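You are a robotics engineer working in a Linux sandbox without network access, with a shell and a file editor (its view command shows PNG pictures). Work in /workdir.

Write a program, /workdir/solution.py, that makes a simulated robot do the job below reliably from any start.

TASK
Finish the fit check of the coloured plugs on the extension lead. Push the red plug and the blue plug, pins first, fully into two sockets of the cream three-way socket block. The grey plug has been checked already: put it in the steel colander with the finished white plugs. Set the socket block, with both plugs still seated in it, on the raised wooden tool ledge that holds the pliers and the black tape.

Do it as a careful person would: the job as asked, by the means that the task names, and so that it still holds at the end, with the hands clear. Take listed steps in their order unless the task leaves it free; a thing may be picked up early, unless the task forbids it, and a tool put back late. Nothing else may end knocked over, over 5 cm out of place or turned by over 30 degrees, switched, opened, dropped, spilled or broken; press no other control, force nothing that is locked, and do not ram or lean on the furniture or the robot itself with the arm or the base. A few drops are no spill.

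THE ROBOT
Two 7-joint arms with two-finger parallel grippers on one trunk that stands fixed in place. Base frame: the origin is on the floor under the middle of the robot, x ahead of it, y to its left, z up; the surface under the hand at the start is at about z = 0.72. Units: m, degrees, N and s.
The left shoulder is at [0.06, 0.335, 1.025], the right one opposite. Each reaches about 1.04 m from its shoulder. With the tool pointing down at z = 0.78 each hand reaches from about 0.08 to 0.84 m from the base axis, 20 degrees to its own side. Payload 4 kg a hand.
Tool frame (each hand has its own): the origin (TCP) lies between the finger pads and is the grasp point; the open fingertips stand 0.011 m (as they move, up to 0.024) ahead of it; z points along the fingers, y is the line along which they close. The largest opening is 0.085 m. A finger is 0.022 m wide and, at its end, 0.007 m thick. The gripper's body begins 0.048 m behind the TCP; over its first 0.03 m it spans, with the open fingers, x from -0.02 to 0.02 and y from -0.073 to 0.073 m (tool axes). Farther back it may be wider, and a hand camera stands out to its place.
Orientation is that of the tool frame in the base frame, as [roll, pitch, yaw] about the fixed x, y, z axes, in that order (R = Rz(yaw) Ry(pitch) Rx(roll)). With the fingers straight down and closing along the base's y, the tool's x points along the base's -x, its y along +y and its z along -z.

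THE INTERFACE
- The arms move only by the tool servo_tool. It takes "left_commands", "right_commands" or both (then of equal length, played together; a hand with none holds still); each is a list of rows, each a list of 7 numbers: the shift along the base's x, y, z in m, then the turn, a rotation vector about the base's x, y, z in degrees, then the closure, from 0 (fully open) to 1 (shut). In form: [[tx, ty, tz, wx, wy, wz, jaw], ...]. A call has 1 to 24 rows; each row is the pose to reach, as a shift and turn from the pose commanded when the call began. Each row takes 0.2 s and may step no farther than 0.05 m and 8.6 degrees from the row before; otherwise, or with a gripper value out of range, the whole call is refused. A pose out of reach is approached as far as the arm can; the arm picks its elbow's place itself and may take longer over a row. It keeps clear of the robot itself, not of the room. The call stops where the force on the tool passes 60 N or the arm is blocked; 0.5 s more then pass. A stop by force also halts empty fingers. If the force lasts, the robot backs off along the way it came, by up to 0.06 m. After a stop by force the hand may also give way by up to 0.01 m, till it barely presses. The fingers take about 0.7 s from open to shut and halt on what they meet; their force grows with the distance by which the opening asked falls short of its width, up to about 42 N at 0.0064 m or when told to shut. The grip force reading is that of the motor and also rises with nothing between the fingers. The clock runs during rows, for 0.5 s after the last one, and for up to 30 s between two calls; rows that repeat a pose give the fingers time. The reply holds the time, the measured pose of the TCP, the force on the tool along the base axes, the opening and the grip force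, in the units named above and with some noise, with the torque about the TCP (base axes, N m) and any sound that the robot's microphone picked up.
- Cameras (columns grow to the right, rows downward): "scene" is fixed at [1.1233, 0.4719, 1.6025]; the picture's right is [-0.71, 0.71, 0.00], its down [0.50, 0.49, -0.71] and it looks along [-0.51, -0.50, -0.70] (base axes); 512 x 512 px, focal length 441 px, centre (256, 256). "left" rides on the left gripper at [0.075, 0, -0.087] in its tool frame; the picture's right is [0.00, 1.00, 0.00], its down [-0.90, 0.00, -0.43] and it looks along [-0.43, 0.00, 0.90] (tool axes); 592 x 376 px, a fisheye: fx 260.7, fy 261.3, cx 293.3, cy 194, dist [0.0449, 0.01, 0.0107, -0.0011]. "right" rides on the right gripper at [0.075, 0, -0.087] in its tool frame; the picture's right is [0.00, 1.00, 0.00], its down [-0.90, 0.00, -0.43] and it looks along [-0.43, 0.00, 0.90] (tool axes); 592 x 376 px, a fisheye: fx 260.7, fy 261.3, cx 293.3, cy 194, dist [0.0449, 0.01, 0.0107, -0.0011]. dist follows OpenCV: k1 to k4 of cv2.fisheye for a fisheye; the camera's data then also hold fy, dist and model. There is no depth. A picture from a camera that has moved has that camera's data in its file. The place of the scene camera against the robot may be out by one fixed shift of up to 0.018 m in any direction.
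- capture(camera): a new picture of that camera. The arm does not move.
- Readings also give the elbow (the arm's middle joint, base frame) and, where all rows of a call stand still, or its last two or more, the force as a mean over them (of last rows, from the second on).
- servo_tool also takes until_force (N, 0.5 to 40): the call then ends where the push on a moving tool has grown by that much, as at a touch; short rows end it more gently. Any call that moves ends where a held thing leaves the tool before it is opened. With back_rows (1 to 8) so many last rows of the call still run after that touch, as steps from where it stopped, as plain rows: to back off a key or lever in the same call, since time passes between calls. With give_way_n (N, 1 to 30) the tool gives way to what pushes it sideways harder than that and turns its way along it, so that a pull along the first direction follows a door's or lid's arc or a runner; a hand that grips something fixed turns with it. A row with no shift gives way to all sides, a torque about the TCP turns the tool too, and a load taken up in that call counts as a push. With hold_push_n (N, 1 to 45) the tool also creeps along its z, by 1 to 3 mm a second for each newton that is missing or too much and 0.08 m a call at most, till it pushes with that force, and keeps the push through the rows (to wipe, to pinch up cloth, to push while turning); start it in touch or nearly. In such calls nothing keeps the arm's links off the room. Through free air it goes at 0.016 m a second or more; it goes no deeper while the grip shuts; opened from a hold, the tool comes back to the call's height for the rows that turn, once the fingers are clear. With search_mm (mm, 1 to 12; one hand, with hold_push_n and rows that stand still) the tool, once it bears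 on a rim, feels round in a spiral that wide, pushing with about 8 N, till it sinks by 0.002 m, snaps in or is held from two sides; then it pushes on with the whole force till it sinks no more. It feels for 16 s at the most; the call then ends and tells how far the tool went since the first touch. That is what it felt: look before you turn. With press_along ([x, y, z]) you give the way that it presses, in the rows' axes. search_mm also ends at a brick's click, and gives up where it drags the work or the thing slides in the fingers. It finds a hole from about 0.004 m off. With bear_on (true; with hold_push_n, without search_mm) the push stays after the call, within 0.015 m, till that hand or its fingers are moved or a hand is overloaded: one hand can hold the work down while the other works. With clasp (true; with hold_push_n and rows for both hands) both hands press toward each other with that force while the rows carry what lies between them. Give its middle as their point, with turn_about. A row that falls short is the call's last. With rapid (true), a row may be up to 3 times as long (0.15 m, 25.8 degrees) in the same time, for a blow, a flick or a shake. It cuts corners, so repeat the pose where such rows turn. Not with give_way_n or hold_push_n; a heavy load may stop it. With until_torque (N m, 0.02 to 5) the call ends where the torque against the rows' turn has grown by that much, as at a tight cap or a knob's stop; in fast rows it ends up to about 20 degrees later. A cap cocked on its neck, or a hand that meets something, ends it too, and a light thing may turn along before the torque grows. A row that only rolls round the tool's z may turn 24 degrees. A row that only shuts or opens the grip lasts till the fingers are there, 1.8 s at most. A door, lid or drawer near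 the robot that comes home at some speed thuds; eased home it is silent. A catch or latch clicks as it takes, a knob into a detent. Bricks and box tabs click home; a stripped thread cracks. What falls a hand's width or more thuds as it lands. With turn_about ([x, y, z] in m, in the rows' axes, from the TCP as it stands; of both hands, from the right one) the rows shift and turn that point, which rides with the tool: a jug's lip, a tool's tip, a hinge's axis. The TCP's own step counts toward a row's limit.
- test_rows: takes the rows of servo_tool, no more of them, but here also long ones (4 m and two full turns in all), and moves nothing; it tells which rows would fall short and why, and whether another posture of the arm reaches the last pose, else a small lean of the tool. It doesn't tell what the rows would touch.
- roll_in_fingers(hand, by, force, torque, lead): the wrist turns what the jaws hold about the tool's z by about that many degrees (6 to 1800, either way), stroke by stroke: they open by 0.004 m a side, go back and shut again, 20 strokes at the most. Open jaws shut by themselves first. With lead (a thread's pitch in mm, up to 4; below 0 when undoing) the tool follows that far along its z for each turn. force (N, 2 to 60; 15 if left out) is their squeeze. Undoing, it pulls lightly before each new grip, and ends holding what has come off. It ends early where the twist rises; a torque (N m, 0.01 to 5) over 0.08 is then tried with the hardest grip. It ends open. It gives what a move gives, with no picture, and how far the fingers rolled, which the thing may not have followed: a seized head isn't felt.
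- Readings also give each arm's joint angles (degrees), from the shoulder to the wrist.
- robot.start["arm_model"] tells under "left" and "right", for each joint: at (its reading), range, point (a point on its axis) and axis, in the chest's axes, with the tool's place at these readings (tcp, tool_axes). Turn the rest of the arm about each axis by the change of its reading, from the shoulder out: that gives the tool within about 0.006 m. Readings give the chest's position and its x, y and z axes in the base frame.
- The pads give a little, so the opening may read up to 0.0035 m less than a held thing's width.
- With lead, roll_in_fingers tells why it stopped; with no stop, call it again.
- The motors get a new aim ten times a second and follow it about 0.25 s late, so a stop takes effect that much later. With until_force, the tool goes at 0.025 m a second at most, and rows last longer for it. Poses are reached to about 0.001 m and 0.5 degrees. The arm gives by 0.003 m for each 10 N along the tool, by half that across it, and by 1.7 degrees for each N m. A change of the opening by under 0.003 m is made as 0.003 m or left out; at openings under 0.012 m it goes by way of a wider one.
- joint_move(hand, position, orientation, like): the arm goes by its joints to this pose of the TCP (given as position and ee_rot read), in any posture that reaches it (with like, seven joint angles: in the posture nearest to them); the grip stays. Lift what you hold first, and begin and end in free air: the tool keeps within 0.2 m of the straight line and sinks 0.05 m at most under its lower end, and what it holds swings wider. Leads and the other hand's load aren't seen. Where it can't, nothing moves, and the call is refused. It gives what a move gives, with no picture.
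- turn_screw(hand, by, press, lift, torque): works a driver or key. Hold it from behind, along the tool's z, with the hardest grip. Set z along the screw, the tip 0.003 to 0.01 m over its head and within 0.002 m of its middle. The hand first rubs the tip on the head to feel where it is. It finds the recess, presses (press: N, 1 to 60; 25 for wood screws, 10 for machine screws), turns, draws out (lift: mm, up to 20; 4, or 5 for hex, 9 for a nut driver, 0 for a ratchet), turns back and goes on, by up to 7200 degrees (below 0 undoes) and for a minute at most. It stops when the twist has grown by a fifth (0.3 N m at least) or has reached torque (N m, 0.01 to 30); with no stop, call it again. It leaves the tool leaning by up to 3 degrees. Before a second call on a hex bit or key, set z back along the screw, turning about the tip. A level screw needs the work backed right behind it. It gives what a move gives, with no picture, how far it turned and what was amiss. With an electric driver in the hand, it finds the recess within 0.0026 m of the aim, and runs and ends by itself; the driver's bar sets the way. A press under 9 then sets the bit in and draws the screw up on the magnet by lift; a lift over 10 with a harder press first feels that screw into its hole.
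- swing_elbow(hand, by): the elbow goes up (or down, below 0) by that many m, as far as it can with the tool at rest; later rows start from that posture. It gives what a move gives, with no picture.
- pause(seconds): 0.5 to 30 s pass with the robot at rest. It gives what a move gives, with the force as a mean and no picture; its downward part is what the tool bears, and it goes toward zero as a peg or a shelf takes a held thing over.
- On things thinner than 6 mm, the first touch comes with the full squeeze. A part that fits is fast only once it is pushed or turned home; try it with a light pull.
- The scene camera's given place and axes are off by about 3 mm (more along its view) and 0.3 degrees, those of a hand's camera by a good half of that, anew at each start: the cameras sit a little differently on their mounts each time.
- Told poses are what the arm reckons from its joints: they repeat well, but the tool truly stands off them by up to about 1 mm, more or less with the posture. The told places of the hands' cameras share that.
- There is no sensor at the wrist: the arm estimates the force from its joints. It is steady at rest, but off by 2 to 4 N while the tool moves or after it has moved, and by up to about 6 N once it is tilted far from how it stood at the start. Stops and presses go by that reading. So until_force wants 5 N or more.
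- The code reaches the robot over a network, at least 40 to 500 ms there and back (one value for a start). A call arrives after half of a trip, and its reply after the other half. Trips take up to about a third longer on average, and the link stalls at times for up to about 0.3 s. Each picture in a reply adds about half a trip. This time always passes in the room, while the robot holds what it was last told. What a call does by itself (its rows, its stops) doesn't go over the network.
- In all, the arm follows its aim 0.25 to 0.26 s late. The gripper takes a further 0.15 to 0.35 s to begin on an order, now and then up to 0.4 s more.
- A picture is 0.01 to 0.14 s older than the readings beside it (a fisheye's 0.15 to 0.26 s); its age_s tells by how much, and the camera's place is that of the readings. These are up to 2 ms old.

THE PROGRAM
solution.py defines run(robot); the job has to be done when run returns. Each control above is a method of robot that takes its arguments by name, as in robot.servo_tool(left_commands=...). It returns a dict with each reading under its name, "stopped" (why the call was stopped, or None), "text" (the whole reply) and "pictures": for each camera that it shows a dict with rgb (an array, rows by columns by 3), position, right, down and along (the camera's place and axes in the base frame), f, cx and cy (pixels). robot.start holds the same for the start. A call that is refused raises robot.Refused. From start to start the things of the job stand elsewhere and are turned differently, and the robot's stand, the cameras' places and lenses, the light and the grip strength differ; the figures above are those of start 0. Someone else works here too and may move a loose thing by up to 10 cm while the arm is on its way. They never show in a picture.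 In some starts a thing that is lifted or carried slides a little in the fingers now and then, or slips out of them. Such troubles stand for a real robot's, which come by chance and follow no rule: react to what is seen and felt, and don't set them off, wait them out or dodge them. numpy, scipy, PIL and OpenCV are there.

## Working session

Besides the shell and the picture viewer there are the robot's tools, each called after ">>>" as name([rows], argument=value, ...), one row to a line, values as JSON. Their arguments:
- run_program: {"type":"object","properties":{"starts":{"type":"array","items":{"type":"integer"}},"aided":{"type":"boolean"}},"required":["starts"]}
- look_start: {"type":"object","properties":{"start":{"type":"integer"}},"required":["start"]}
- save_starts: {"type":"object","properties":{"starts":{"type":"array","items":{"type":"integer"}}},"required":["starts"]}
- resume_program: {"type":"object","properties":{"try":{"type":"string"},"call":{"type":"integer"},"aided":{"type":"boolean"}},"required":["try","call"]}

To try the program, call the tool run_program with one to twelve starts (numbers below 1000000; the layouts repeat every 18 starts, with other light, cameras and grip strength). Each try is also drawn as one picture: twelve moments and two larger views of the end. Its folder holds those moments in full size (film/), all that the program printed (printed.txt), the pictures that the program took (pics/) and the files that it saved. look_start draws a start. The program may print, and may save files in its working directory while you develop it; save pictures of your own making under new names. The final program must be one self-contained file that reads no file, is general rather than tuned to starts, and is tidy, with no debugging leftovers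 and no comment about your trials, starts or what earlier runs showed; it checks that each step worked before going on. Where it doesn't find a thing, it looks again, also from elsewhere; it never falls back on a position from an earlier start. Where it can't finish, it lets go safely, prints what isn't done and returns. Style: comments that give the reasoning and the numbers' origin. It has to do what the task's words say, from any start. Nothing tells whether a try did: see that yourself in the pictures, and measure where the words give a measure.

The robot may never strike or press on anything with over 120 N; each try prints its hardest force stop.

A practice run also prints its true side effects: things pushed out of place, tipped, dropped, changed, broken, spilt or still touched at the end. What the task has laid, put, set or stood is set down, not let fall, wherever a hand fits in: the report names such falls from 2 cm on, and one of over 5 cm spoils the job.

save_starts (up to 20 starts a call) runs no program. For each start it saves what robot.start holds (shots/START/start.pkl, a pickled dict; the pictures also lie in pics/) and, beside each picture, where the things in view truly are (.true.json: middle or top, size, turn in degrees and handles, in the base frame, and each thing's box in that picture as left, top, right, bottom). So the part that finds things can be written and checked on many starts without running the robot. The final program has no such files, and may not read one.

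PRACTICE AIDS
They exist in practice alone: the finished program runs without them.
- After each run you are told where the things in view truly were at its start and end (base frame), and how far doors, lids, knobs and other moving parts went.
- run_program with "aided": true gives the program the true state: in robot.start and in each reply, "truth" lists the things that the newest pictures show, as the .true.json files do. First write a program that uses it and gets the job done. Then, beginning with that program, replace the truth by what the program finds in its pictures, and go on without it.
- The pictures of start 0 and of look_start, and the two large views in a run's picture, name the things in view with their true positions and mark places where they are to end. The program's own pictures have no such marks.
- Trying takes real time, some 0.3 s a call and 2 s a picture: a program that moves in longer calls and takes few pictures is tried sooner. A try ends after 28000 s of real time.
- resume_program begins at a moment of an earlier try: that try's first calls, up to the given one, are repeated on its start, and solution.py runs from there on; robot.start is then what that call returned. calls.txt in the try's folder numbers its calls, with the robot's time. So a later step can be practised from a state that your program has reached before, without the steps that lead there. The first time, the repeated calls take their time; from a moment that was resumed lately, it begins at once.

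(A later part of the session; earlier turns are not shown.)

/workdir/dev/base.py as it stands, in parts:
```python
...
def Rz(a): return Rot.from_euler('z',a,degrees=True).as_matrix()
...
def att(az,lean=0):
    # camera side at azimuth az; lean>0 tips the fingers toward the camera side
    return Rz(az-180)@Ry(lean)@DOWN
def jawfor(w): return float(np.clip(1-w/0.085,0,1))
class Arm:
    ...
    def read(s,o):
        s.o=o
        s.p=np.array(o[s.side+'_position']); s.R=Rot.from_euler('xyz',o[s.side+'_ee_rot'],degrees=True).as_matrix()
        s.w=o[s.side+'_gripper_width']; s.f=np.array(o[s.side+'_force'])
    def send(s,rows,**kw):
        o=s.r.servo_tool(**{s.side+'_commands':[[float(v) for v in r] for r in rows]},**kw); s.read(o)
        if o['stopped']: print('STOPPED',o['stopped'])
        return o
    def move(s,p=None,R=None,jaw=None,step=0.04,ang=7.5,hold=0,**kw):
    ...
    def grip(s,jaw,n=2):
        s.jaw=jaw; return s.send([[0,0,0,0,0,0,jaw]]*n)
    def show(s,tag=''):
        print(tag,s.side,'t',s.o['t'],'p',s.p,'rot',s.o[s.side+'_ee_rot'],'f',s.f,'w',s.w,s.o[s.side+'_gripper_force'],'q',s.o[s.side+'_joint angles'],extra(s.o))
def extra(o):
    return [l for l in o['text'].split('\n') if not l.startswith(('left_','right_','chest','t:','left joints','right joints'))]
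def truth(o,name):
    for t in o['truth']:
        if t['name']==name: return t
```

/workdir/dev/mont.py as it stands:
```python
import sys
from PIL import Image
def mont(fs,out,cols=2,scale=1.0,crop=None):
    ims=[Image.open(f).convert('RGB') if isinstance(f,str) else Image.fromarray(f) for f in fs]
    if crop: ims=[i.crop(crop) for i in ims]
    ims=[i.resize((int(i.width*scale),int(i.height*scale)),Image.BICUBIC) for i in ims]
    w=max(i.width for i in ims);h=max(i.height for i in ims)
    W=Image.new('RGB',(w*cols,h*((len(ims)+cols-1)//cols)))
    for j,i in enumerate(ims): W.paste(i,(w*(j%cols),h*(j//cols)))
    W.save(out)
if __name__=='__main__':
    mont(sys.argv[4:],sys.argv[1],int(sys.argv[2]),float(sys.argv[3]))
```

View /workdir/pics/a.png

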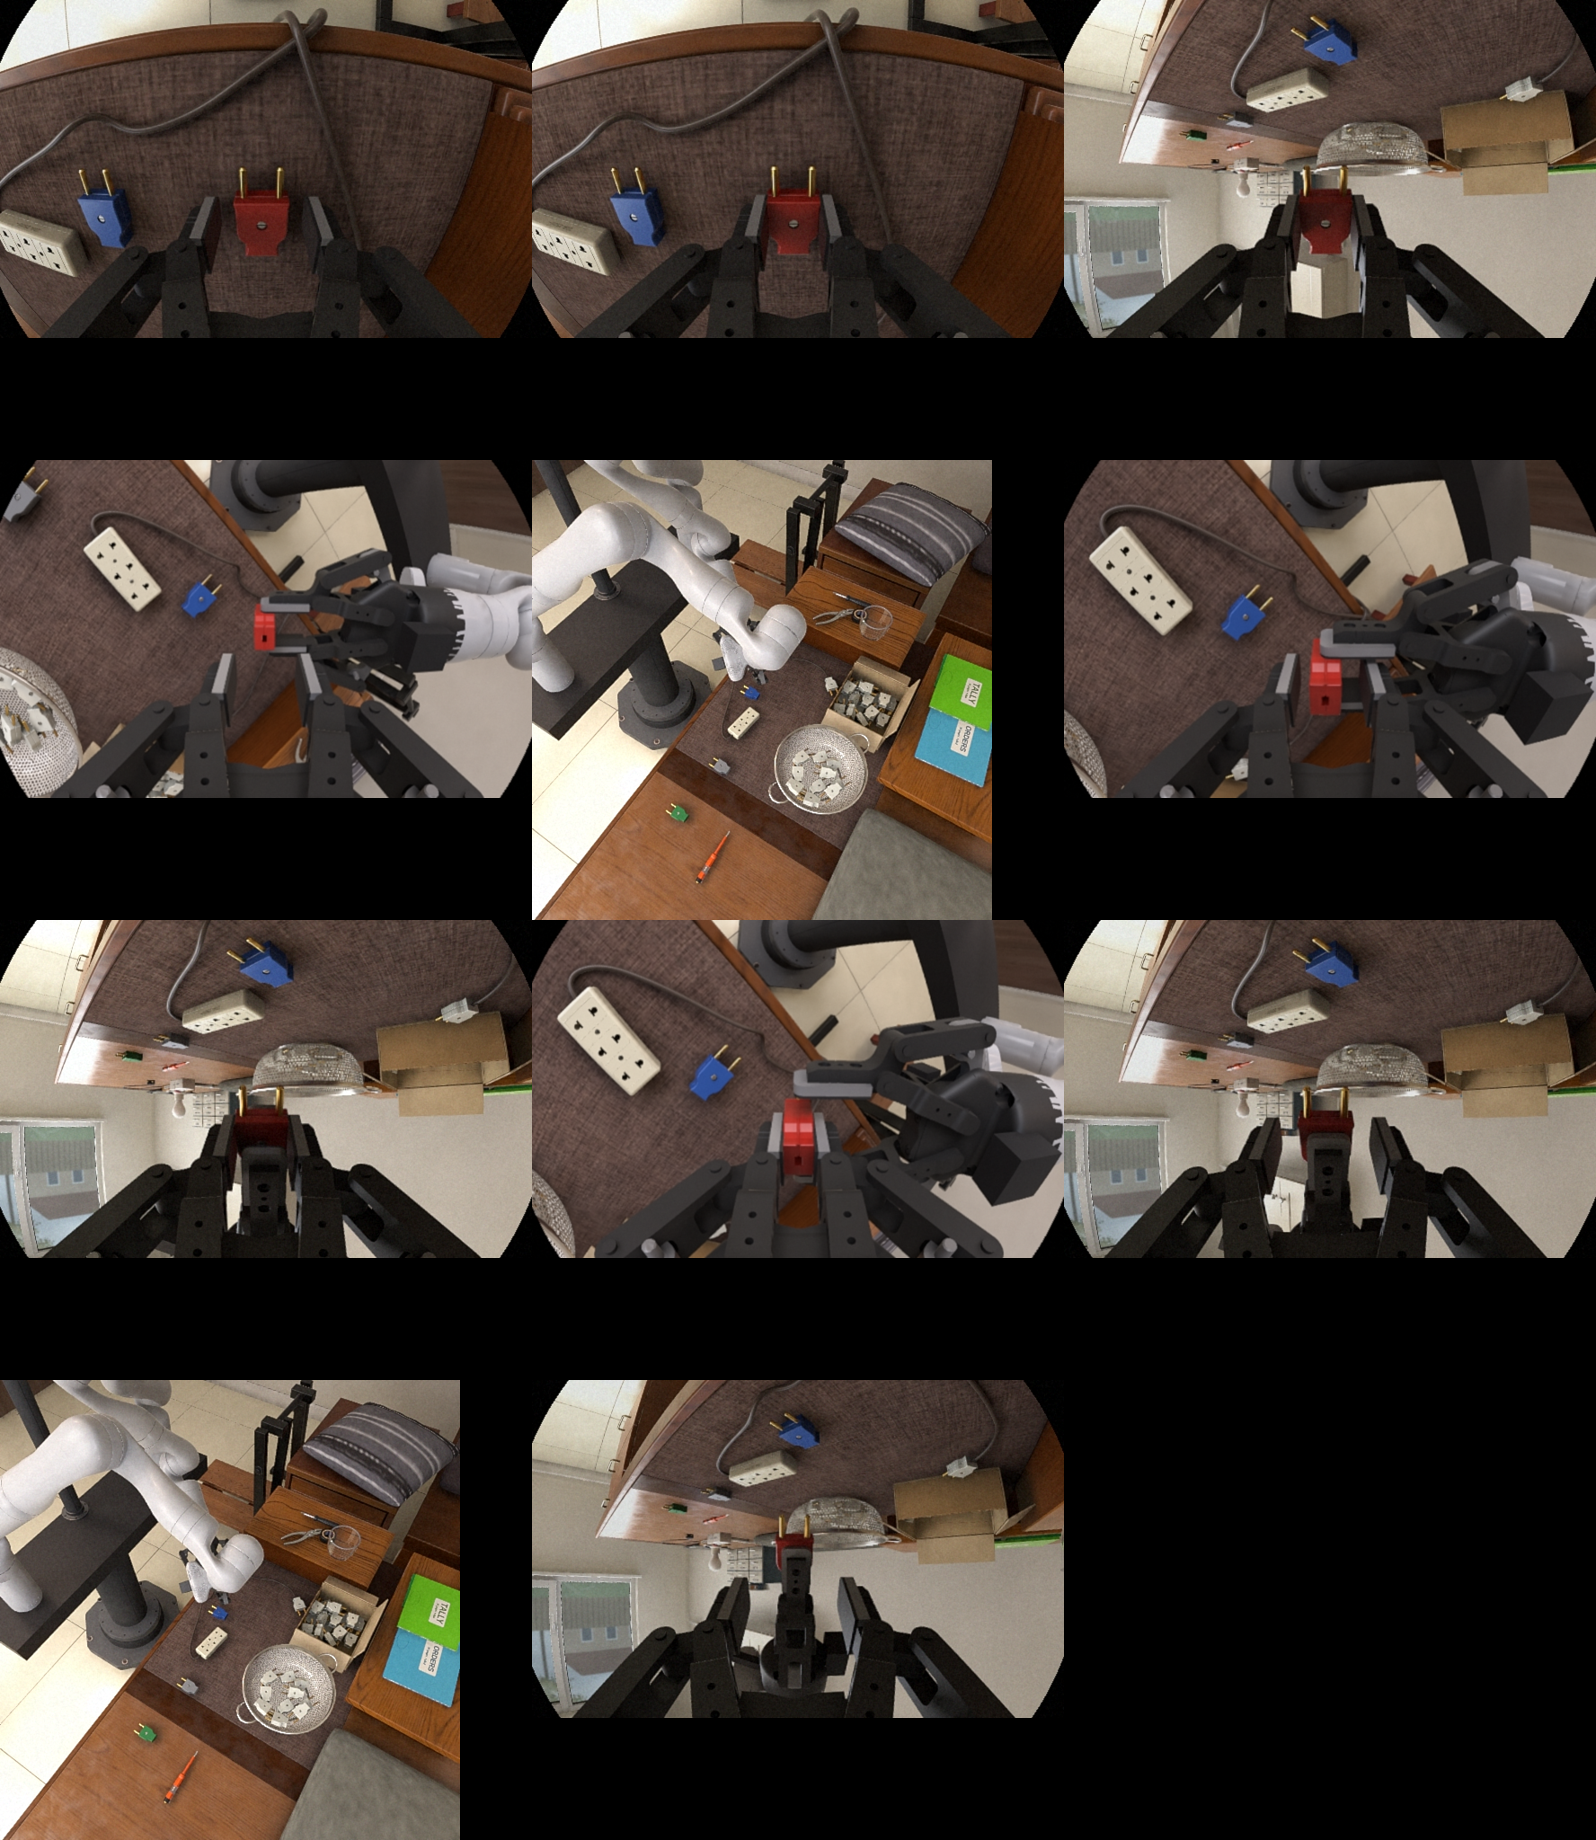

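```bash
cd /workdir; cat dev/base.py > solution.py; cat >> solution.py <<'EOF'
def run(robot):
    R=Arm(robot,'right'); L=Arm(robot,'left'); R.jaw=1.0
    def st(o): return [(t['name'][:5],t['centre'],t['yaw'],t['tilt']) for t in o['truth'] if t['name'] in('red plug','three-way socket block')]
    def snap(tag,cam):
        o=robot.capture(camera=cam); print('snap',tag,cam,st(o)); return o
    o=snap('s','right')
    c=np.array(truth(o,'red plug')['centre']); b=truth(o,'three-way socket block')
    off=R.R.T@(c-R.p); print('plug centre in tool',off)
    L.move([0.5,0.15,0.95],att(140,-30)); L.show()
    RR=att(b['yaw']); ey=Rz(b['yaw'])[:,1]
    S=np.array(b['centre'])+ey*0.028; S[2]=0.741
    tip=off+[0,0,0.027]; tip[1]=0
    P=S-RR@tip
    R.move(P+[0,0,0.06],RR); R.move(P+[0,0,0.06],RR); R.show(); snap('h','right')
    R.move(P+[0,0,0.004],RR,hold=1); R.show(); snap('h','right'); snap('h','left')
    R.move(P+ey*0.007+[0,0,0.004],RR,hold=1)
    R.move(P+ey*0.007+[0,0,-0.01],RR,step=0.001,until_force=6); R.show('touch'); snap('t','right')
    R.move(P+ey*0.007+[0,0,0.003],RR,hold=1)
    R.move(P+[0,0,0.003],RR,hold=1); R.show('over')
    for k in range(14):
        o=R.send([[0,0,-0.001,0,0,0,1],[0,0,-0.002,0,0,0,1],[0,0,-0.002,0,0,0,1],[0,0,-0.002,0,0,0,1]])
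        print(k,R.p-P,R.f,o['right_wrist_torque'],o['right_ee_rot'],extra(o))
        if k in (3,6): snap('t','right')
        if R.f[2]>30: break
    snap('t','right')
    R.grip(jawfor(0.03),3); R.move(R.p+[0,0,0.06]); snap('t','right'); snap('t','left')
EOF
```

```text
(no output)
```

>>> resume_program(try="003_start3", call=27, aided=true)

```text
start 3: the program ran to its end; ended at 68 s after 34 calls; force stops 0; side effects: none; picture: runs/004_start3/film.png
truly, at the start (base frame, m): red plug middle [0.55, 0.025, 0.727], turned -90.0 degrees; three-way socket block middle [0.588, -0.166, 0.73], turned -9.0 degrees; blue plug middle [0.55, -0.075, 0.727], turned -90.0 degrees; grey plug middle [0.6, -0.3, 0.727], turned -90.0 degrees; steel colander middle [0.825, -0.194, 0.763], turned -117.0 degrees; tool ledge top [0.65, 0.275, 0.805], turned -90.0 degrees; green plug middle [0.58, -0.45, 0.727], turned -90.0 degrees; pliers handle middle [0.647, 0.244, 0.81], turned to 0.0 degrees (shut 0.0, open 36.0); steel pliers middle [0.652, 0.232, 0.809], turned -90.0 degrees; orange tester screwdriver middle [0.71, -0.484, 0.726], turned 0.0 degrees; white plug middle [0.797, -0.25, 0.737], turned 85.0 degrees; insulating tape roll middle [0.714, 0.271, 0.814], turned -70.0 degrees; black screwdriver middle [0.666, 0.32, 0.814], turned 95.0 degrees; white plug middle [0.778, -0.209, 0.733], turned -151.0 degrees; white plug middle [0.772, -0.171, 0.74], turned 161.0 degrees; glass cup middle [0.766, 0.239, 0.839], turned -90.0 degrees
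truly, at the end (base frame, m): red plug middle [0.593, -0.138, 0.751], turned -9.0 degrees; three-way socket block middle [0.588, -0.166, 0.73], turned -9.0 degrees; blue plug middle [0.55, -0.075, 0.727], turned -90.0 degrees; grey plug middle [0.6, -0.3, 0.727], turned -90.0 degrees; steel colander middle [0.825, -0.194, 0.763], turned -117.0 degrees; tool ledge top [0.65, 0.275, 0.805], turned -90.0 degrees; white plug middle [0.772, -0.171, 0.74], turned 161.0 degrees; white plug middle [0.778, -0.209, 0.733], turned -151.0 degrees; pliers handle middle [0.647, 0.244, 0.81], turned to 0.0 degrees (shut 0.0, open 36.0); steel pliers middle [0.652, 0.232, 0.809], turned -90.0 degrees; extension cord middle [0.502, 0.01, 0.677]; white plug middle [0.815, -0.143, 0.734], turned 137.0 degrees; white plug middle [0.797, -0.25, 0.737], turned 85.0 degrees; white plug middle [0.812, -0.03, 0.766], turned 109.0 degrees; white plug middle [0.791, -0.003, 0.756], turned -161.0 degrees; brass pin middle [0.743, 0.048, 0.726], turned 48.0 degrees
truly, parts that move: pliers handle turns from 0 (shut) to 36 (open) degrees: 0 at the start, 0 to 0 on the way, 0 at the end; right box flap turns from 0 (shut) to 212 (open) degrees: 212 at the start, 212 to 212 on the way, 212 at the end
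0.73], -9.0, 0)]
STOPPED stopped in row 10 (right hand): the force on the tool changed by as much as was asked; the commanded pose now lies on the row's line, as far along as the tool got
touch right t 41.7 p [ 0.5926 -0.1307  0.7875] rot [179.9, -0.1, -8.7] f [0.3 0.3 0.2] w 0.0148 31.0 q [29.9, 50.9, 17.4, 79.0, -16.8, 52.6, -17.0] ["stopped in row 10 (right hand): the force on the tool changed by as much as was asked; the commanded pose now lies on the row's line, as far along as the tool got"]
snap t right [('red p', [0.594, -0.131, 0.768], -9.0, 1), ('three', [0.588, -0.166, 0.73], -9.0, 0)]
over right t 43.9 p [ 0.5907 -0.1381  0.7909] rot [179.9, -0.1, -9.2] f [ 0.3 -0.2 -0.4] w 0.0148 30.9 q [29.4, 50.1, 17.5, 80.0, -16.7, 52.4, -16.7] []
0 [-0.0005  0.0002  0.0015] [-0.1  0.7  1. ] [-0.2, 0.04, -0.09] [179.9, -0.1, -9.2] []
1 [-0.0001  0.0003 -0.0009] [-0.6 -0.1  0.8] [-0.08, -0.02, -0.03] [179.9, -0.1, -9.2] []
2 [-0.0001  0.0002 -0.0028] [-0.6 -0.2  0.2] [-0.16, -0.07, 0.03] [179.9, -0.1, -9.2] []
3 [-0.0006 -0.0002 -0.005 ] [0.2 0.4 0.3] [-0.28, 0.08, 0.08] [179.9, -0.1, -9.2] []
snap t right [('red p', [0.592, -0.138, 0.764], -9.0, 1), ('three', [0.588, -0.166, 0.73], -9.0, 0)]
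4 [-0.0005 -0.0002 -0.0072] [1.4 1.  0.9] [-0.26, 0.21, 0.14] [179.9, -0.1, -9.2] []
5 [-0.0004 -0.     -0.0085] [0.7 0.3 0.7] [-0.18, 0.11, 0.18] [179.9, -0.1, -9.2] []
6 [-0.0003 -0.0001 -0.0106] [ 0.1 -1.1  1.2] [0.08, -0.04, 0.16] [179.9, -0.1, -9.2] []
snap t right [('red p', [0.592, -0.138, 0.758], -9.0, 1), ('three', [0.588, -0.166, 0.73], -9.0, 0)]
7 [-0.0002 -0.     -0.0127] [ 0.2  0.7 -0.2] [-0.14, 0.03, 0.18] [179.9, -0.1, -9.2] []
8 [-0.0001 -0.0002 -0.0144] [1.1 0.1 0.4] [-0.01, 0.24, 0.14] [179.9, -0.1, -9.2] []
9 [-0.0001 -0.     -0.0166] [0.5 1.3 1.3] [-0.18, 0.02, 0.11] [179.9, -0.1, -9.2] []
10 [ 0.     -0.0001 -0.0174] [1.2 0.7 3.3] [-0.14, 0.2, 0.13] [179.9, 0.0, -9.2] []
11 [ 0.0001 -0.     -0.0175] [0.3 0.3 6.5] [-0.14, 0.28, 0.13] [179.9, 0.0, -9.2] []
12 [ 0.0002 -0.     -0.0175] [0.6 0.5 9.5] [-0.17, 0.31, 0.12] [-180.0, -0.1, -9.2] []
13 [ 0.0004  0.0001 -0.0176] [-0.3  0.4 12.7] [-0.21, 0.39, 0.12] [-180.0, 0.0, -9.2] []
snap t right [('red p', [0.593, -0.138, 0.751], -9.0, 0), ('three', [0.588, -0.166, 0.73], -9.0, 0)]
SHORT right 0.0074 0.1 []
snap t right [('red p', [0.593, -0.138, 0.751], -9.0, 0), ('three', [0.588, -0.166, 0.73], -9.0, 0)]
snap t left [('red p', [0.593, -0.138, 0.751], -9.0, 0), ('three', [0.588, -0.166, 0.73], -9.0, 0)]
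```

```bash
cd /workdir; head -6 runs/004_start3/printed.txt | cut -c1-260; P=runs/004_start3/pics; ls $P | grep png | tr '\n' ' '; python3 - <<'EOF'
import sys,glob; sys.path.insert(0,'dev')
from mont import mont
fs=sorted(glob.glob('runs/004_start3/pics/*right.png'))[-7:]
print(fs)
mont(fs,'pics/a.png',4,2.0,(200,110,390,300))
EOF
```

```text
snap s right [('red p', [0.532, -0.062, 0.849], -129.0, 30), ('three', [0.588, -0.166, 0.73], -9.0, 0)]
plug centre in tool [0.0011 0.0006 0.0199]
 left t 31.5 p [0.4999 0.1499 0.95  ] rot [179.8, 30.2, 139.8] f [-2.2 -0.6  0.2] w 0.0503 0.0 q [44.1, 15.5, 37.0, 120.3, 127.3, -30.2, 72.6] []
 right t 36.4 p [ 0.5914 -0.138   0.8479] rot [179.8, -0.1, -9.1] f [1.1 0.2 0.4] w 0.0148 31.4 q [30.1, 45.7, 19.1, 77.2, -15.5, 59.7, -17.6] []
snap h right [('red p', [0.592, -0.138, 0.829], -9.0, 1), ('three', [0.588, -0.166, 0.73], -9.0, 0)]
 right t 37.8 p [ 0.5909 -0.1377  0.7918] rot [-179.7, 0.2, -9.1] f [ 0.  -0.8 -0.4] w 0.0148 31.5 q [29.1, 50.1, 17.4, 79.8, -17.1, 52.7, -16.3] []
033_right.png 038_right.png 041_right.png 042_left.png 045_right.png 054_right.png 059_right.png 068_right.png 072_right.png 073_left.png ['runs/004_start3/pics/038_right.png', 'runs/004_start3/pics/041_right.png', 'runs/004_start3/pics/045_right.png', 'runs/004_start3/pics/054_right.png', 'runs/004_start3/pics/059_right.png', 'runs/004_start3/pics/068_right.png', 'runs/004_start3/pics/072_right.png']
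```

View /workdir/pics/a.png

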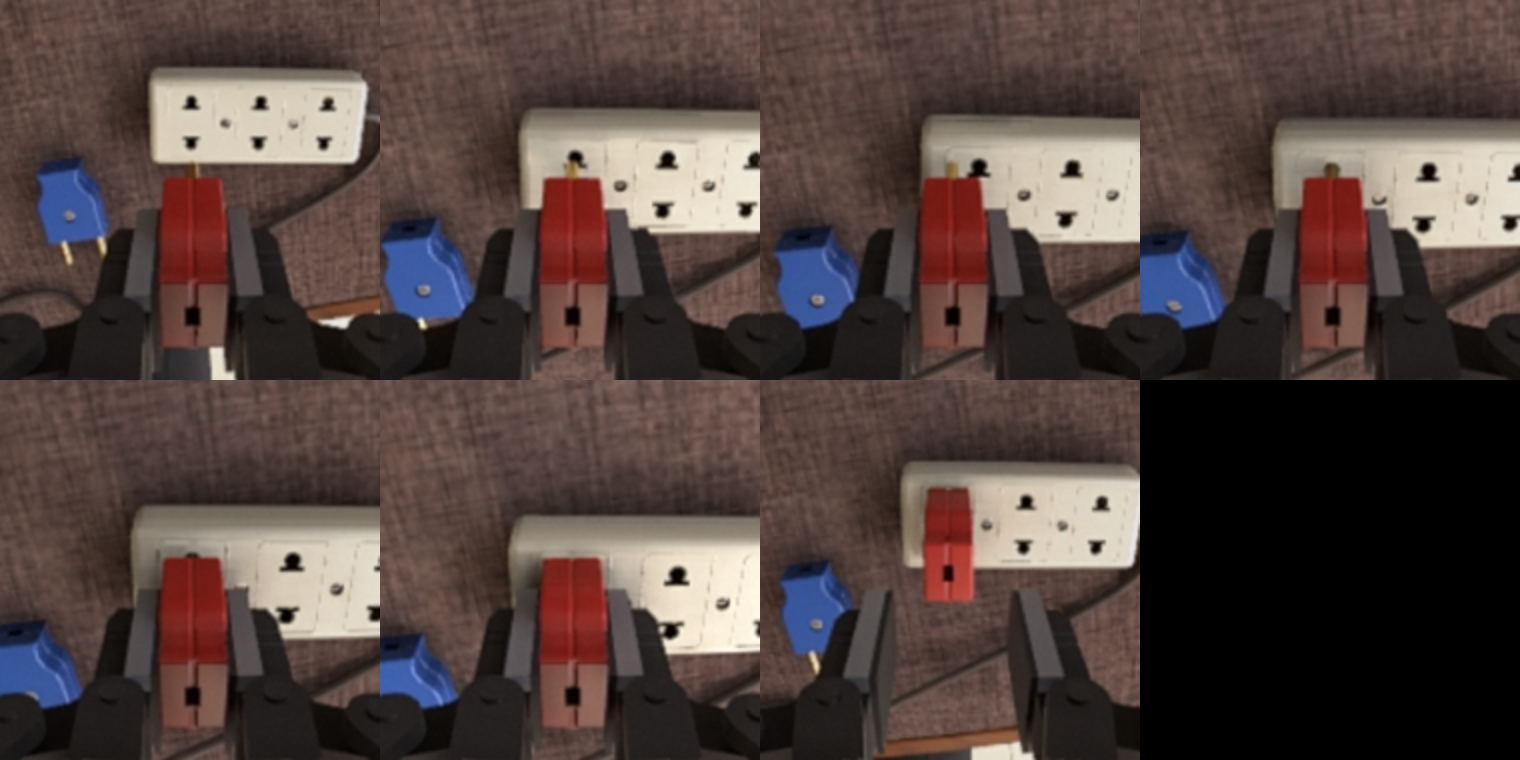

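```bash
cd /workdir; cat dev/base.py | sed "s/if o\['stopped'\]: print('STOPPED',o\['stopped'\])/pass/" > solution.py; cat >> solution.py <<'EOF'
def run(robot):
    R=Arm(robot,'right'); L=Arm(robot,'left'); R.jaw=1.0
    def st(o): return [(t['name'][:5],t['centre'],t['yaw'],t['tilt']) for t in o['truth'] if t['name'] in('red plug','three-way socket block')]
    def snap(tag,cam='right'):
        o=robot.capture(camera=cam); print('snap',tag,cam,st(o)); return o
    RR=att(-9); ex,ey=Rz(-9)[:,0],Rz(-9)[:,1]
    P=np.array([0.5912,-0.1380,0.7875])
    for dx,dy,da in [(0,0.6,0),(0,-0.6,0),(0,1.2,0),(0,-1.2,0),(0,1.8,0),(0,-1.8,0),(0.6,0,0),(-0.6,0,0),(1.2,0,0),(-1.2,0,0),(1.8,0,0),(-1.8,0,0),(-2.5,0,0),(0,0,4),(0,0,-4)]:
        Q=P+(ex*dx+ey*dy)/1000
        R.move(Q+[0,0,0.003],att(-9+da)); R.move(Q+[0,0,0.002],att(-9+da),hold=1); e=(R.p-Q)*1000
        o=R.move(Q+[0,0,-0.008],att(-9+da),step=0.001,until_force=6)
        print((dx,dy,da),'e',np.round([e@ex,e@ey],1),'depth',round((P[2]-R.p[2])*1000,1),'end',np.round([(R.p-P)@ex*1000,(R.p-P)@ey*1000],1),R.f,bool(o['stopped']))
        R.move([R.p[0],R.p[1],P[2]+0.003])
    snap('a')
    Q=P+(ex*2+ey*2)/1000
    R.move(Q+[0,0,0.002],RR,hold=1)
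    o=R.send([[0,0,0,0,0,0,1]]*3,hold_push_n=10,search_mm=5); R.show('search'); snap('b')
    o=R.send([[0,0,0,0,0,0,1]]*10,hold_push_n=28); R.show('push'); snap('b')
    o=R.send([[0,0,0.001*k,0,0,0,1] for k in range(1,16)]+[[0,0,0.015,0,0,0,1]]*2); R.show('pull'); snap('b')
EOF
cat runs/004_start3/calls.txt | sed -n 26,42p
```

```text
26 26.8 s capture
27 28.4 s servo_tool
28 28.5 s capture
29 31.5 s servo_tool
30 35.5 s servo_tool
31 36.4 s servo_tool
32 36.5 s capture
33 37.8 s servo_tool
34 37.9 s capture
35 38.0 s capture
36 39.1 s servo_tool
37 41.7 s servo_tool
38 41.8 s capture
39 42.9 s servo_tool
40 43.9 s servo_tool
41 45.3 s servo_tool
42 46.8 s servo_tool
```

>>> resume_program(try="004_start3", call=40, aided=true)

```text
start 3: the program ran to its end; ended at 141 s after 68 calls; force stops 0; side effects: spare is still touched; picture: runs/005_start3/film.png
truly, at the start (base frame, m): red plug middle [0.55, 0.025, 0.727], turned -90.0 degrees; three-way socket block middle [0.588, -0.166, 0.73], turned -9.0 degrees; blue plug middle [0.55, -0.075, 0.727], turned -90.0 degrees; grey plug middle [0.6, -0.3, 0.727], turned -90.0 degrees; steel colander middle [0.825, -0.194, 0.763], turned -117.0 degrees; tool ledge top [0.65, 0.275, 0.805], turned -90.0 degrees; green plug middle [0.58, -0.45, 0.727], turned -90.0 degrees; pliers handle middle [0.647, 0.244, 0.81], turned to 0.0 degrees (shut 0.0, open 36.0); steel pliers middle [0.652, 0.232, 0.809], turned -90.0 degrees; orange tester screwdriver middle [0.71, -0.484, 0.726], turned 0.0 degrees; white plug middle [0.797, -0.25, 0.737], turned 85.0 degrees; insulating tape roll middle [0.714, 0.271, 0.814], turned -70.0 degrees; black screwdriver middle [0.666, 0.32, 0.814], turned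 95.0 degrees; white plug middle [0.778, -0.209, 0.733], turned -151.0 degrees; white plug middle [0.772, -0.171, 0.74], turned 161.0 degrees; glass cup middle [0.766, 0.239, 0.839], turned -90.0 degrees
truly, at the end (base frame, m): red plug middle [0.589, -0.136, 0.751], turned -8.0 degrees; three-way socket block middle [0.585, -0.164, 0.73], turned -8.0 degrees; blue plug middle [0.55, -0.075, 0.727], turned -90.0 degrees; grey plug middle [0.6, -0.3, 0.727], turned -90.0 degrees; steel colander middle [0.825, -0.194, 0.763], turned -117.0 degrees; tool ledge top [0.65, 0.275, 0.805], turned -90.0 degrees; white plug middle [0.772, -0.171, 0.74], turned 161.0 degrees; extension cord middle [0.502, 0.01, 0.677]; white plug middle [0.778, -0.209, 0.733], turned -151.0 degrees; pliers handle middle [0.647, 0.244, 0.81], turned to 0.0 degrees (shut 0.0, open 36.0); white plug middle [0.815, -0.143, 0.734], turned 137.0 degrees; steel pliers middle [0.652, 0.232, 0.809], turned -90.0 degrees; white plug middle [0.797, -0.25, 0.737], turned 85.0 degrees; white plug middle [0.791, -0.003, 0.756], turned -161.0 degrees; white plug middle [0.812, -0.03, 0.766], turned 109.0 degrees; brass pin middle [0.743, 0.048, 0.726], turned 48.0 degrees
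truly, parts that move: pliers handle turns from 0 (shut) to 36 (open) degrees: 0 at the start, 0 to 0 on the way, 0 at the end; right box flap turns from 0 (shut) to 212 (open) degrees: 212 at the start, 212 to 212 on the way, 212 at the end
(0, 0.6, 0) e [ 0.2 -0.2] depth 8.5 end [-0.2  0.8] [ 0.8  0.  -0.1] False
(0, -0.6, 0) e [ 0.1 -1. ] depth 8.2 end [-0.3 -0.2] [ 0.7 -0.5 -0.2] False
(0, 1.2, 0) e [-0.6 -1. ] depth 8.3 end [-0.1  1.3] [ 0.4 -0.5 -1.3] False
(0, -1.2, 0) e [0.3 0.1] depth 0.0 end [-0.4 -1.5] [ 0.8  0.1 -0.4] True
(0, 1.8, 0) e [-0.2 -0.1] depth 7.6 end [0.1 2. ] [1.3 0.3 0.4] False
(0, -1.8, 0) e [-0.   0.2] depth 0.3 end [ 0.3 -1.6] [-0.8 -0.5  0.5] True
(0.6, 0, 0) e [ 0.6 -0.7] depth 8.6 end [-0.4  0.3] [ 0.2 -0.7 -0.7] False
(-0.6, 0, 0) e [-0.4  0.1] depth 8.5 end [-1.   0.1] [ 0.8 -0.1 -0.1] False
(1.2, 0, 0) e [ 0.3 -0.5] depth 0.2 end [ 1.3 -0.2] [ 0.7  1.1 -0.9] True
(-1.2, 0, 0) e [-0.4  0.1] depth 7.9 end [-0.8 -0.6] [0.7 0.  1. ] False
(1.8, 0, 0) e [ 0.8 -0.5] depth 0.3 end [1.7 0.3] [ 0.1 -0.4 -0.5] True
(-1.8, 0, 0) e [-0.9  0.7] depth 7.9 end [-1.1 -0.6] [0.6 0.4 1. ] False
(-2.5, 0, 0) e [-0.6  0. ] depth 8.7 end [-2.1  0.1] [ 0.3 -0.1  1. ] False
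(0, 0, 4) e [0.3 0.2] depth 0.2 end [0.6 0.3] [-0.6  0.1  0.9] True
(0, 0, -4) e [ 0.7 -0.3] depth 0.0 end [ 0.3 -0.6] [-1.1 -0.1 -0.1] True
snap a right [('red p', [0.592, -0.139, 0.771], -13.0, 1), ('three', [0.586, -0.165, 0.73], -7.0, 0)]
search right t 134.1 p [ 0.5859 -0.1372  0.7702] rot [179.7, 0.5, -8.4] f [ 0.2 -0.8  1.5] w 0.0152 30.8 q [28.1, 51.6, 14.9, 80.7, -15.2, 50.2, -17.2] ['the right tool went since the first touch: [-0.0083, -0.0014, -0.017]', 'stopped in row 3 (right hand): it sank and bears again, or is held from two sides; the commanded pose is now the measured one']
snap b right [('red p', [0.587, -0.137, 0.751], -8.0, 0), ('three', [0.583, -0.165, 0.73], -8.0, 0)]
push right t 136.9 p [ 0.5878 -0.1368  0.7695] rot [179.9, 0.2, -8.5] f [-7.9 -3.4 28.1] w 0.0148 30.7 q [28.0, 51.8, 14.7, 80.6, -15.2, 49.8, -17.2] []
snap b right [('red p', [0.589, -0.136, 0.751], -8.0, 0), ('three', [0.585, -0.164, 0.73], -8.0, 0)]
pull right t 141.2 p [ 0.5881 -0.1368  0.7698] rot [179.9, 0.2, -8.4] f [ 0.9 -0.1  2.4] w 0.0148 30.5 q [28.0, 51.7, 14.7, 80.7, -15.2, 49.8, -17.2] []
snap b right [('red p', [0.589, -0.136, 0.751], -8.0, 0), ('three', [0.585, -0.164, 0.73], -8.0, 0)]
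```

```bash
cd /workdir; cat runs/005_start3/printed.txt | cut -c1-420
```

```text
(0, 0.6, 0) e [ 0.2 -0.2] depth 8.5 end [-0.2  0.8] [ 0.8  0.  -0.1] False
(0, -0.6, 0) e [ 0.1 -1. ] depth 8.2 end [-0.3 -0.2] [ 0.7 -0.5 -0.2] False
(0, 1.2, 0) e [-0.6 -1. ] depth 8.3 end [-0.1  1.3] [ 0.4 -0.5 -1.3] False
(0, -1.2, 0) e [0.3 0.1] depth 0.0 end [-0.4 -1.5] [ 0.8  0.1 -0.4] True
(0, 1.8, 0) e [-0.2 -0.1] depth 7.6 end [0.1 2. ] [1.3 0.3 0.4] False
(0, -1.8, 0) e [-0.   0.2] depth 0.3 end [ 0.3 -1.6] [-0.8 -0.5  0.5] True
(0.6, 0, 0) e [ 0.6 -0.7] depth 8.6 end [-0.4  0.3] [ 0.2 -0.7 -0.7] False
(-0.6, 0, 0) e [-0.4  0.1] depth 8.5 end [-1.   0.1] [ 0.8 -0.1 -0.1] False
(1.2, 0, 0) e [ 0.3 -0.5] depth 0.2 end [ 1.3 -0.2] [ 0.7  1.1 -0.9] True
(-1.2, 0, 0) e [-0.4  0.1] depth 7.9 end [-0.8 -0.6] [0.7 0.  1. ] False
(1.8, 0, 0) e [ 0.8 -0.5] depth 0.3 end [1.7 0.3] [ 0.1 -0.4 -0.5] True
(-1.8, 0, 0) e [-0.9  0.7] depth 7.9 end [-1.1 -0.6] [0.6 0.4 1. ] False
(-2.5, 0, 0) e [-0.6  0. ] depth 8.7 end [-2.1  0.1] [ 0.3 -0.1  1. ] False
(0, 0, 4) e [0.3 0.2] depth 0.2 end [0.6 0.3] [-0.6  0.1  0.9] True
(0, 0, -4) e [ 0.7 -0.3] depth 0.0 end [ 0.3 -0.6] [-1.1 -0.1 -0.1] True
snap a right [('red p', [0.592, -0.139, 0.771], -13.0, 1), ('three', [0.586, -0.165, 0.73], -7.0, 0)]
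search right t 134.1 p [ 0.5859 -0.1372  0.7702] rot [179.7, 0.5, -8.4] f [ 0.2 -0.8  1.5] w 0.0152 30.8 q [28.1, 51.6, 14.9, 80.7, -15.2, 50.2, -17.2] ['the right tool went since the first touch: [-0.0083, -0.0014, -0.017]', 'stopped in row 3 (right hand): it sank and bears again, or is held from two sides; the commanded pose is now the measured one']
snap b right [('red p', [0.587, -0.137, 0.751], -8.0, 0), ('three', [0.583, -0.165, 0.73], -8.0, 0)]
push right t 136.9 p [ 0.5878 -0.1368  0.7695] rot [179.9, 0.2, -8.5] f [-7.9 -3.4 28.1] w 0.0148 30.7 q [28.0, 51.8, 14.7, 80.6, -15.2, 49.8, -17.2] []
snap b right [('red p', [0.589, -0.136, 0.751], -8.0, 0), ('three', [0.585, -0.164, 0.73], -8.0, 0)]
pull right t 141.2 p [ 0.5881 -0.1368  0.7698] rot [179.9, 0.2, -8.4] f [ 0.9 -0.1  2.4] w 0.0148 30.5 q [28.0, 51.7, 14.7, 80.7, -15.2, 49.8, -17.2] []
snap b right [('red p', [0.589, -0.136, 0.751], -8.0, 0), ('three', [0.585, -0.164, 0.73], -8.0, 0)]
```

```bash
cd /workdir; cat dev/base.py > solution.py; cat >> solution.py <<'EOF'
def run(robot):
    R=Arm(robot,'right'); L=Arm(robot,'left')
    qL=robot.start['left_joint angles']; qR=robot.start['right_joint angles']
    pL=L.p.copy(); pR=R.p.copy()
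    for rows in ([[0.1,0,-0.1,0,0,0,0]],[[0.1,0,-0.1,0,0,0,0],[0.5,0,-0.2,0,0,0,0]],[[0,0,0,0,0,20*k,0] for k in range(1,6)],[[0,0,0,0,0,-20*k,0] for k in range(1,15)],[[0,0.45,0.04,0,0,0,0]]):
        o=robot.test_rows(right_commands=rows); print({k:v for k,v in o.items() if k!='truth'})
    def q(a): return [round(v) for v in a.o[a.side+'_joint angles']], a.o[a.side+'_elbow'], a.o['t']
    for az,lean,H,raz in [(150,-45,(0.50,-0.08,0.86),1),(150,-35,(0.48,-0.08,0.86),1),(135,-40,(0.50,-0.06,0.86),-1),(165,-45,(0.48,-0.12,0.86),-1)]:
        print('---',az,lean,H,raz)
        L.move([0.55,0.05,0.84],att(180)); print('L pick',q(L))
        RL=att(az,lean); L.move(np.array(H)-RL@[0.01,0,0.021],RL); print('L ho',q(L))
        a=RL[:,0]; RR=np.array([RL[:,1],RL[:,2],a]).T
        if raz<0: RR=RR@np.diag([-1,-1,1])
        P=np.array(H)-a*0.0275
        R.move(P-a*0.09,RR,jaw=0.55); print('R pre',q(R))
        L.move(L.p-L.R[:,2]*0.06); print('L back',q(L))
        L.move([0.45,0.2,0.98],att(180)); print('L home',q(L))
        R.move([0.59,-0.17,0.86],att(-9 if RR[1,0]<0 else 171)); print('R block',q(R))
        o=robot.joint_move(hand='right',position=list(pR),orientation=[180,0,180],like=qR); R.read(o); print('R jm',q(R),extra(o))
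        o=robot.joint_move(hand='left',position=list(pL),orientation=[180,0,180],like=qL); L.read(o); print('L jm',q(L),extra(o))
EOF
```

```text
(no output)
```

>>> run_program(starts=[3], aided=true)

```text
start 3: the program ran to its end; ended at 87 s after 37 calls; force stops 0; side effects: none; picture: runs/006_start3/film.png
truly, at the start (base frame, m): red plug middle [0.55, 0.025, 0.727], turned -90.0 degrees; three-way socket block middle [0.588, -0.166, 0.73], turned -9.0 degrees; blue plug middle [0.55, -0.075, 0.727], turned -90.0 degrees; grey plug middle [0.6, -0.3, 0.727], turned -90.0 degrees; steel colander middle [0.825, -0.194, 0.763], turned -117.0 degrees; tool ledge top [0.65, 0.275, 0.805], turned -90.0 degrees; green plug middle [0.58, -0.45, 0.727], turned -90.0 degrees; pliers handle middle [0.647, 0.244, 0.81], turned to 0.0 degrees (shut 0.0, open 36.0); steel pliers middle [0.652, 0.232, 0.809], turned -90.0 degrees; orange tester screwdriver middle [0.71, -0.484, 0.726], turned 0.0 degrees; white plug middle [0.797, -0.25, 0.737], turned 85.0 degrees; insulating tape roll middle [0.714, 0.271, 0.814], turned -70.0 degrees; black screwdriver middle [0.666, 0.32, 0.814], turned 95.0 degrees; white plug middle [0.778, -0.209, 0.733], turned -151.0 degrees; white plug middle [0.772, -0.171, 0.74], turned 161.0 degrees; glass cup middle [0.766, 0.239, 0.839], turned -90.0 degrees
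truly, at the end (base frame, m): red plug middle [0.55, 0.025, 0.727], turned -90.0 degrees; three-way socket block middle [0.588, -0.166, 0.73], turned -9.0 degrees; blue plug middle [0.55, -0.075, 0.727], turned -90.0 degrees; grey plug middle [0.6, -0.3, 0.727], turned -90.0 degrees; steel colander middle [0.825, -0.194, 0.763], turned -117.0 degrees; tool ledge top [0.65, 0.275, 0.805], turned -90.0 degrees; green plug middle [0.58, -0.45, 0.727], turned -90.0 degrees; pliers handle middle [0.647, 0.244, 0.81], turned to 0.0 degrees (shut 0.0, open 36.0); steel pliers middle [0.652, 0.232, 0.809], turned -90.0 degrees; orange tester screwdriver middle [0.71, -0.484, 0.726], turned 0.0 degrees; white plug middle [0.797, -0.25, 0.737], turned 85.0 degrees; insulating tape roll middle [0.714, 0.271, 0.814], turned -70.0 degrees; black screwdriver middle [0.666, 0.32, 0.814], turned 95.0 degrees; white plug middle [0.778, -0.209, 0.733], turned -151.0 degrees; white plug middle [0.772, -0.171, 0.74], turned 161.0 degrees; glass cup middle [0.766, 0.239, 0.839], turned -90.0 degrees
truly, parts that move: pliers handle turns from 0 (shut) to 36 (open) degrees: 0 at the start, 0 to 0 on the way, 0 at the end; right box flap turns from 0 (shut) to 212 (open) degrees: 212 at the start, 212 to 212 on the way, 212 at the end
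8, -18, 94], [0.045, 0.0808, 1.3641], 9.3)
L home ([-4, 21, -31, 97, 12, 66, 150], [0.2059, 0.348, 1.419], 13.2)
R block ([52, 69, 88, 80, -69, 91, -161], [0.3109, -0.0241, 1.1681], 14.8)
R jm ([39, 29, 66, 89, -27, 79, -150], [0.2279, -0.2059, 1.3912], 17.8) []
L jm ([1, 18, -36, 78, 11, 88, 144], [0.1849, 0.335, 1.4258], 19.7) []
--- 150 -35 (0.48, -0.08, 0.86) 1
L pick ([15, 49, -29, 76, 25, 60, 133], [0.3681, 0.2561, 1.3021], 21.9)
L ho ([51, 31, 1, 111, 66, 12, 98], [0.203, 0.164, 1.384], 24.1)
SHORT right 0.1754 88.9 ['right hand out of reach, approached as far as the arm can: row 6 (row 6: joint 6, 7 at its end (1 is at the shoulder); short by 0.013 m and 7.0 degrees)']
R pre ([39, 63, 95, 67, -50, 117, -176], [0.3591, -0.1002, 1.211], 26.0)
L back ([45, 23, -9, 113, 58, 19, 106], [0.18, 0.2172, 1.412], 27.0)
L home ([-1, 20, -26, 97, 10, 65, 152], [0.2, 0.3389, 1.4223], 29.1)
R block ([52, 70, 88, 80, -70, 92, -161], [0.3131, -0.0241, 1.1651], 31.1)
R jm ([39, 29, 66, 89, -27, 80, -150], [0.2291, -0.2071, 1.39], 34.1) []
L jm ([1, 18, -35, 78, 10, 87, 144], [0.184, 0.3338, 1.4268], 36.0) []
--- 135 -40 (0.5, -0.06, 0.86) -1
L pick ([15, 49, -28, 76, 24, 60, 133], [0.3672, 0.2561, 1.3031], 39.0)
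L ho ([50, 31, 14, 118, 50, -14, 132], [0.2071, 0.1659, 1.383], 42.2)
R pre ([10, 62, 19, 45, -50, 113, -133], [0.4301, -0.273, 1.218], 44.6)
L back ([42, 22, 4, 122, 58, -6, 126], [0.1801, 0.2289, 1.4149], 45.6)
L home ([-16, 25, -48, 97, 20, 68, 142], [0.224, 0.384, 1.409], 48.4)
R block ([21, 43, 7, 79, -6, 59, -21], [0.329, -0.235, 1.334], 52.6)
R jm ([39, 29, 65, 89, -26, 79, -151], [0.2279, -0.208, 1.391], 59.9) []
L jm ([1, 18, -36, 78, 10, 87, 144], [0.1842, 0.3349, 1.4269], 61.7) []
--- 165 -45 (0.48, -0.12, 0.86) -1
L pick ([15, 49, -29, 76, 25, 61, 132], [0.367, 0.2559, 1.303], 64.7)
L ho ([79, 39, 25, 107, 75, 17, 62], [0.116, 0.0671, 1.3491], 66.9)
SHORT right 0.0338 12.9 ['right hand out of reach, approached as far as the arm can: row 11 (row 11: joint 6 at its end (1 is at the shoulder); short by 0.015 m and 5.0 degrees)']
R pre ([6, 61, -4, 35, -17, 117, -130], [0.426, -0.2948, 1.2289], 70.4)
L back ([82, 31, 20, 111, 69, 25, 68], [0.0981, 0.1129, 1.384], 71.4)
L home ([-2, 20, -28, 97, 10, 65, 152], [0.2029, 0.342, 1.42], 74.7)
R block ([6, 45, -20, 78, 17, 60, -38], [0.3538, -0.307, 1.325], 78.5)
R jm ([38, 29, 65, 89, -26, 80, -151], [0.2288, -0.2068, 1.3899], 85.0) []
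L jm ([1, 18, -36, 78, 10, 87, 145], [0.1842, 0.3349, 1.427], 87.0) []
```

```bash
cd /workdir; head -24 runs/006_start3/printed.txt | cut -c1-600
```

```text
{'stopped': None, 'text': 'every row is in reach', 'every row is in reach': '', 'pictures': {}}
{'stopped': None, 'text': 'right hand would fall short: row 2 (row 2: joint 7 at its end (1 is at the shoulder); short by 0.231 m and 0.0 degrees; no clear posture reaches the last pose from here)', 'right hand would fall short': 'row 2 (row 2: joint 7 at its end (1 is at the shoulder); short by 0.231 m and 0.0 degrees; no clear posture reaches the last pose from here)', 'pictures': {}}
{'stopped': None, 'text': 'every row is in reach', 'every row is in reach': '', 'pictures': {}}
{'stopped': None, 'text': 'right hand would fall short: row 4, 5, 6, 7, 8, 9, 10, 11, 12 (row 4: joint 6, 7 at its end (1 is at the shoulder); short by 0.002 m and 20.0 degrees; another posture of the arm reaches the last pose)', 'right hand would fall short': 'row 4, 5, 6, 7, 8, 9, 10, 11, 12 (row 4: joint 6, 7 at its end (1 is at the shoulder); short by 0.002 m and 20.0 degrees; another posture of the arm reaches the last pose)', 'pictures': {}}
{'stopped': None, 'text': 'right hand would fall short: row 1 (row 1: joint 6, 7 at its end (1 is at the shoulder); short by 0.11 m and 0.0 degrees; no clear posture reaches the last pose from here; it does with the tool turned by [15.0, 0.0, 0.0] degrees about the base axes)', 'right hand would fall short': 'row 1 (row 1: joint 6, 7 at its end (1 is at the shoulder); short by 0.11 m and 0.0 degrees; no clear posture reaches the last pose from here; it does with the tool turned by [15.0, 0.0, 0.0] degrees about the base axes)', 'pictures': {}}
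--- 150 -45 (0.5, -0.08, 0.86) 1
L pick ([15, 49, -29, 76, 25, 61, 133], [0.3681, 0.2551, 1.3009], 3.2)
L ho ([89, 46, 59, 119, 55, -25, 94], [0.073, 0.024, 1.3132], 6.3)
SHORT right 0.1753 86.4 ['right hand out of reach, approached as far as the arm can: row 6 (row 6: joint 6, 7 at its end (1 is at the shoulder); short by 0.012 m and 6.0 degrees)']
R pre ([41, 63, 99, 70, -54, 118, -175], [0.356, -0.0929, 1.207], 8.2)
L back ([96, 36, 62, 124, 58, -18, 94], [0.045, 0.0808, 1.3641], 9.3)
L home ([-4, 21, -31, 97, 12, 66, 150], [0.2059, 0.348, 1.419], 13.2)
R block ([52, 69, 88, 80, -69, 91, -161], [0.3109, -0.0241, 1.1681], 14.8)
R jm ([39, 29, 66, 89, -27, 79, -150], [0.2279, -0.2059, 1.3912], 17.8) []
L jm ([1, 18, -36, 78, 11, 88, 144], [0.1849, 0.335, 1.4258], 19.7) []
--- 150 -35 (0.48, -0.08, 0.86) 1
L pick ([15, 49, -29, 76, 25, 60, 133], [0.3681, 0.2561, 1.3021], 21.9)
L ho ([51, 31, 1, 111, 66, 12, 98], [0.203, 0.164, 1.384], 24.1)
SHORT right 0.1754 88.9 ['right hand out of reach, approached as far as the arm can: row 6 (row 6: joint 6, 7 at its end (1 is at the shoulder); short by 0.013 m and 7.0 degrees)']
R pre ([39, 63, 95, 67, -50, 117, -176], [0.3591, -0.1002, 1.211], 26.0)
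L back ([45, 23, -9, 113, 58, 19, 106], [0.18, 0.2172, 1.412], 27.0)
L home ([-1, 20, -26, 97, 10, 65, 152], [0.2, 0.3389, 1.4223], 29.1)
R block ([52, 70, 88, 80, -70, 92, -161], [0.3131, -0.0241, 1.1651], 31.1)
R jm ([39, 29, 66, 89, -27, 80, -150], [0.2291, -0.2071, 1.39], 34.1) []
```

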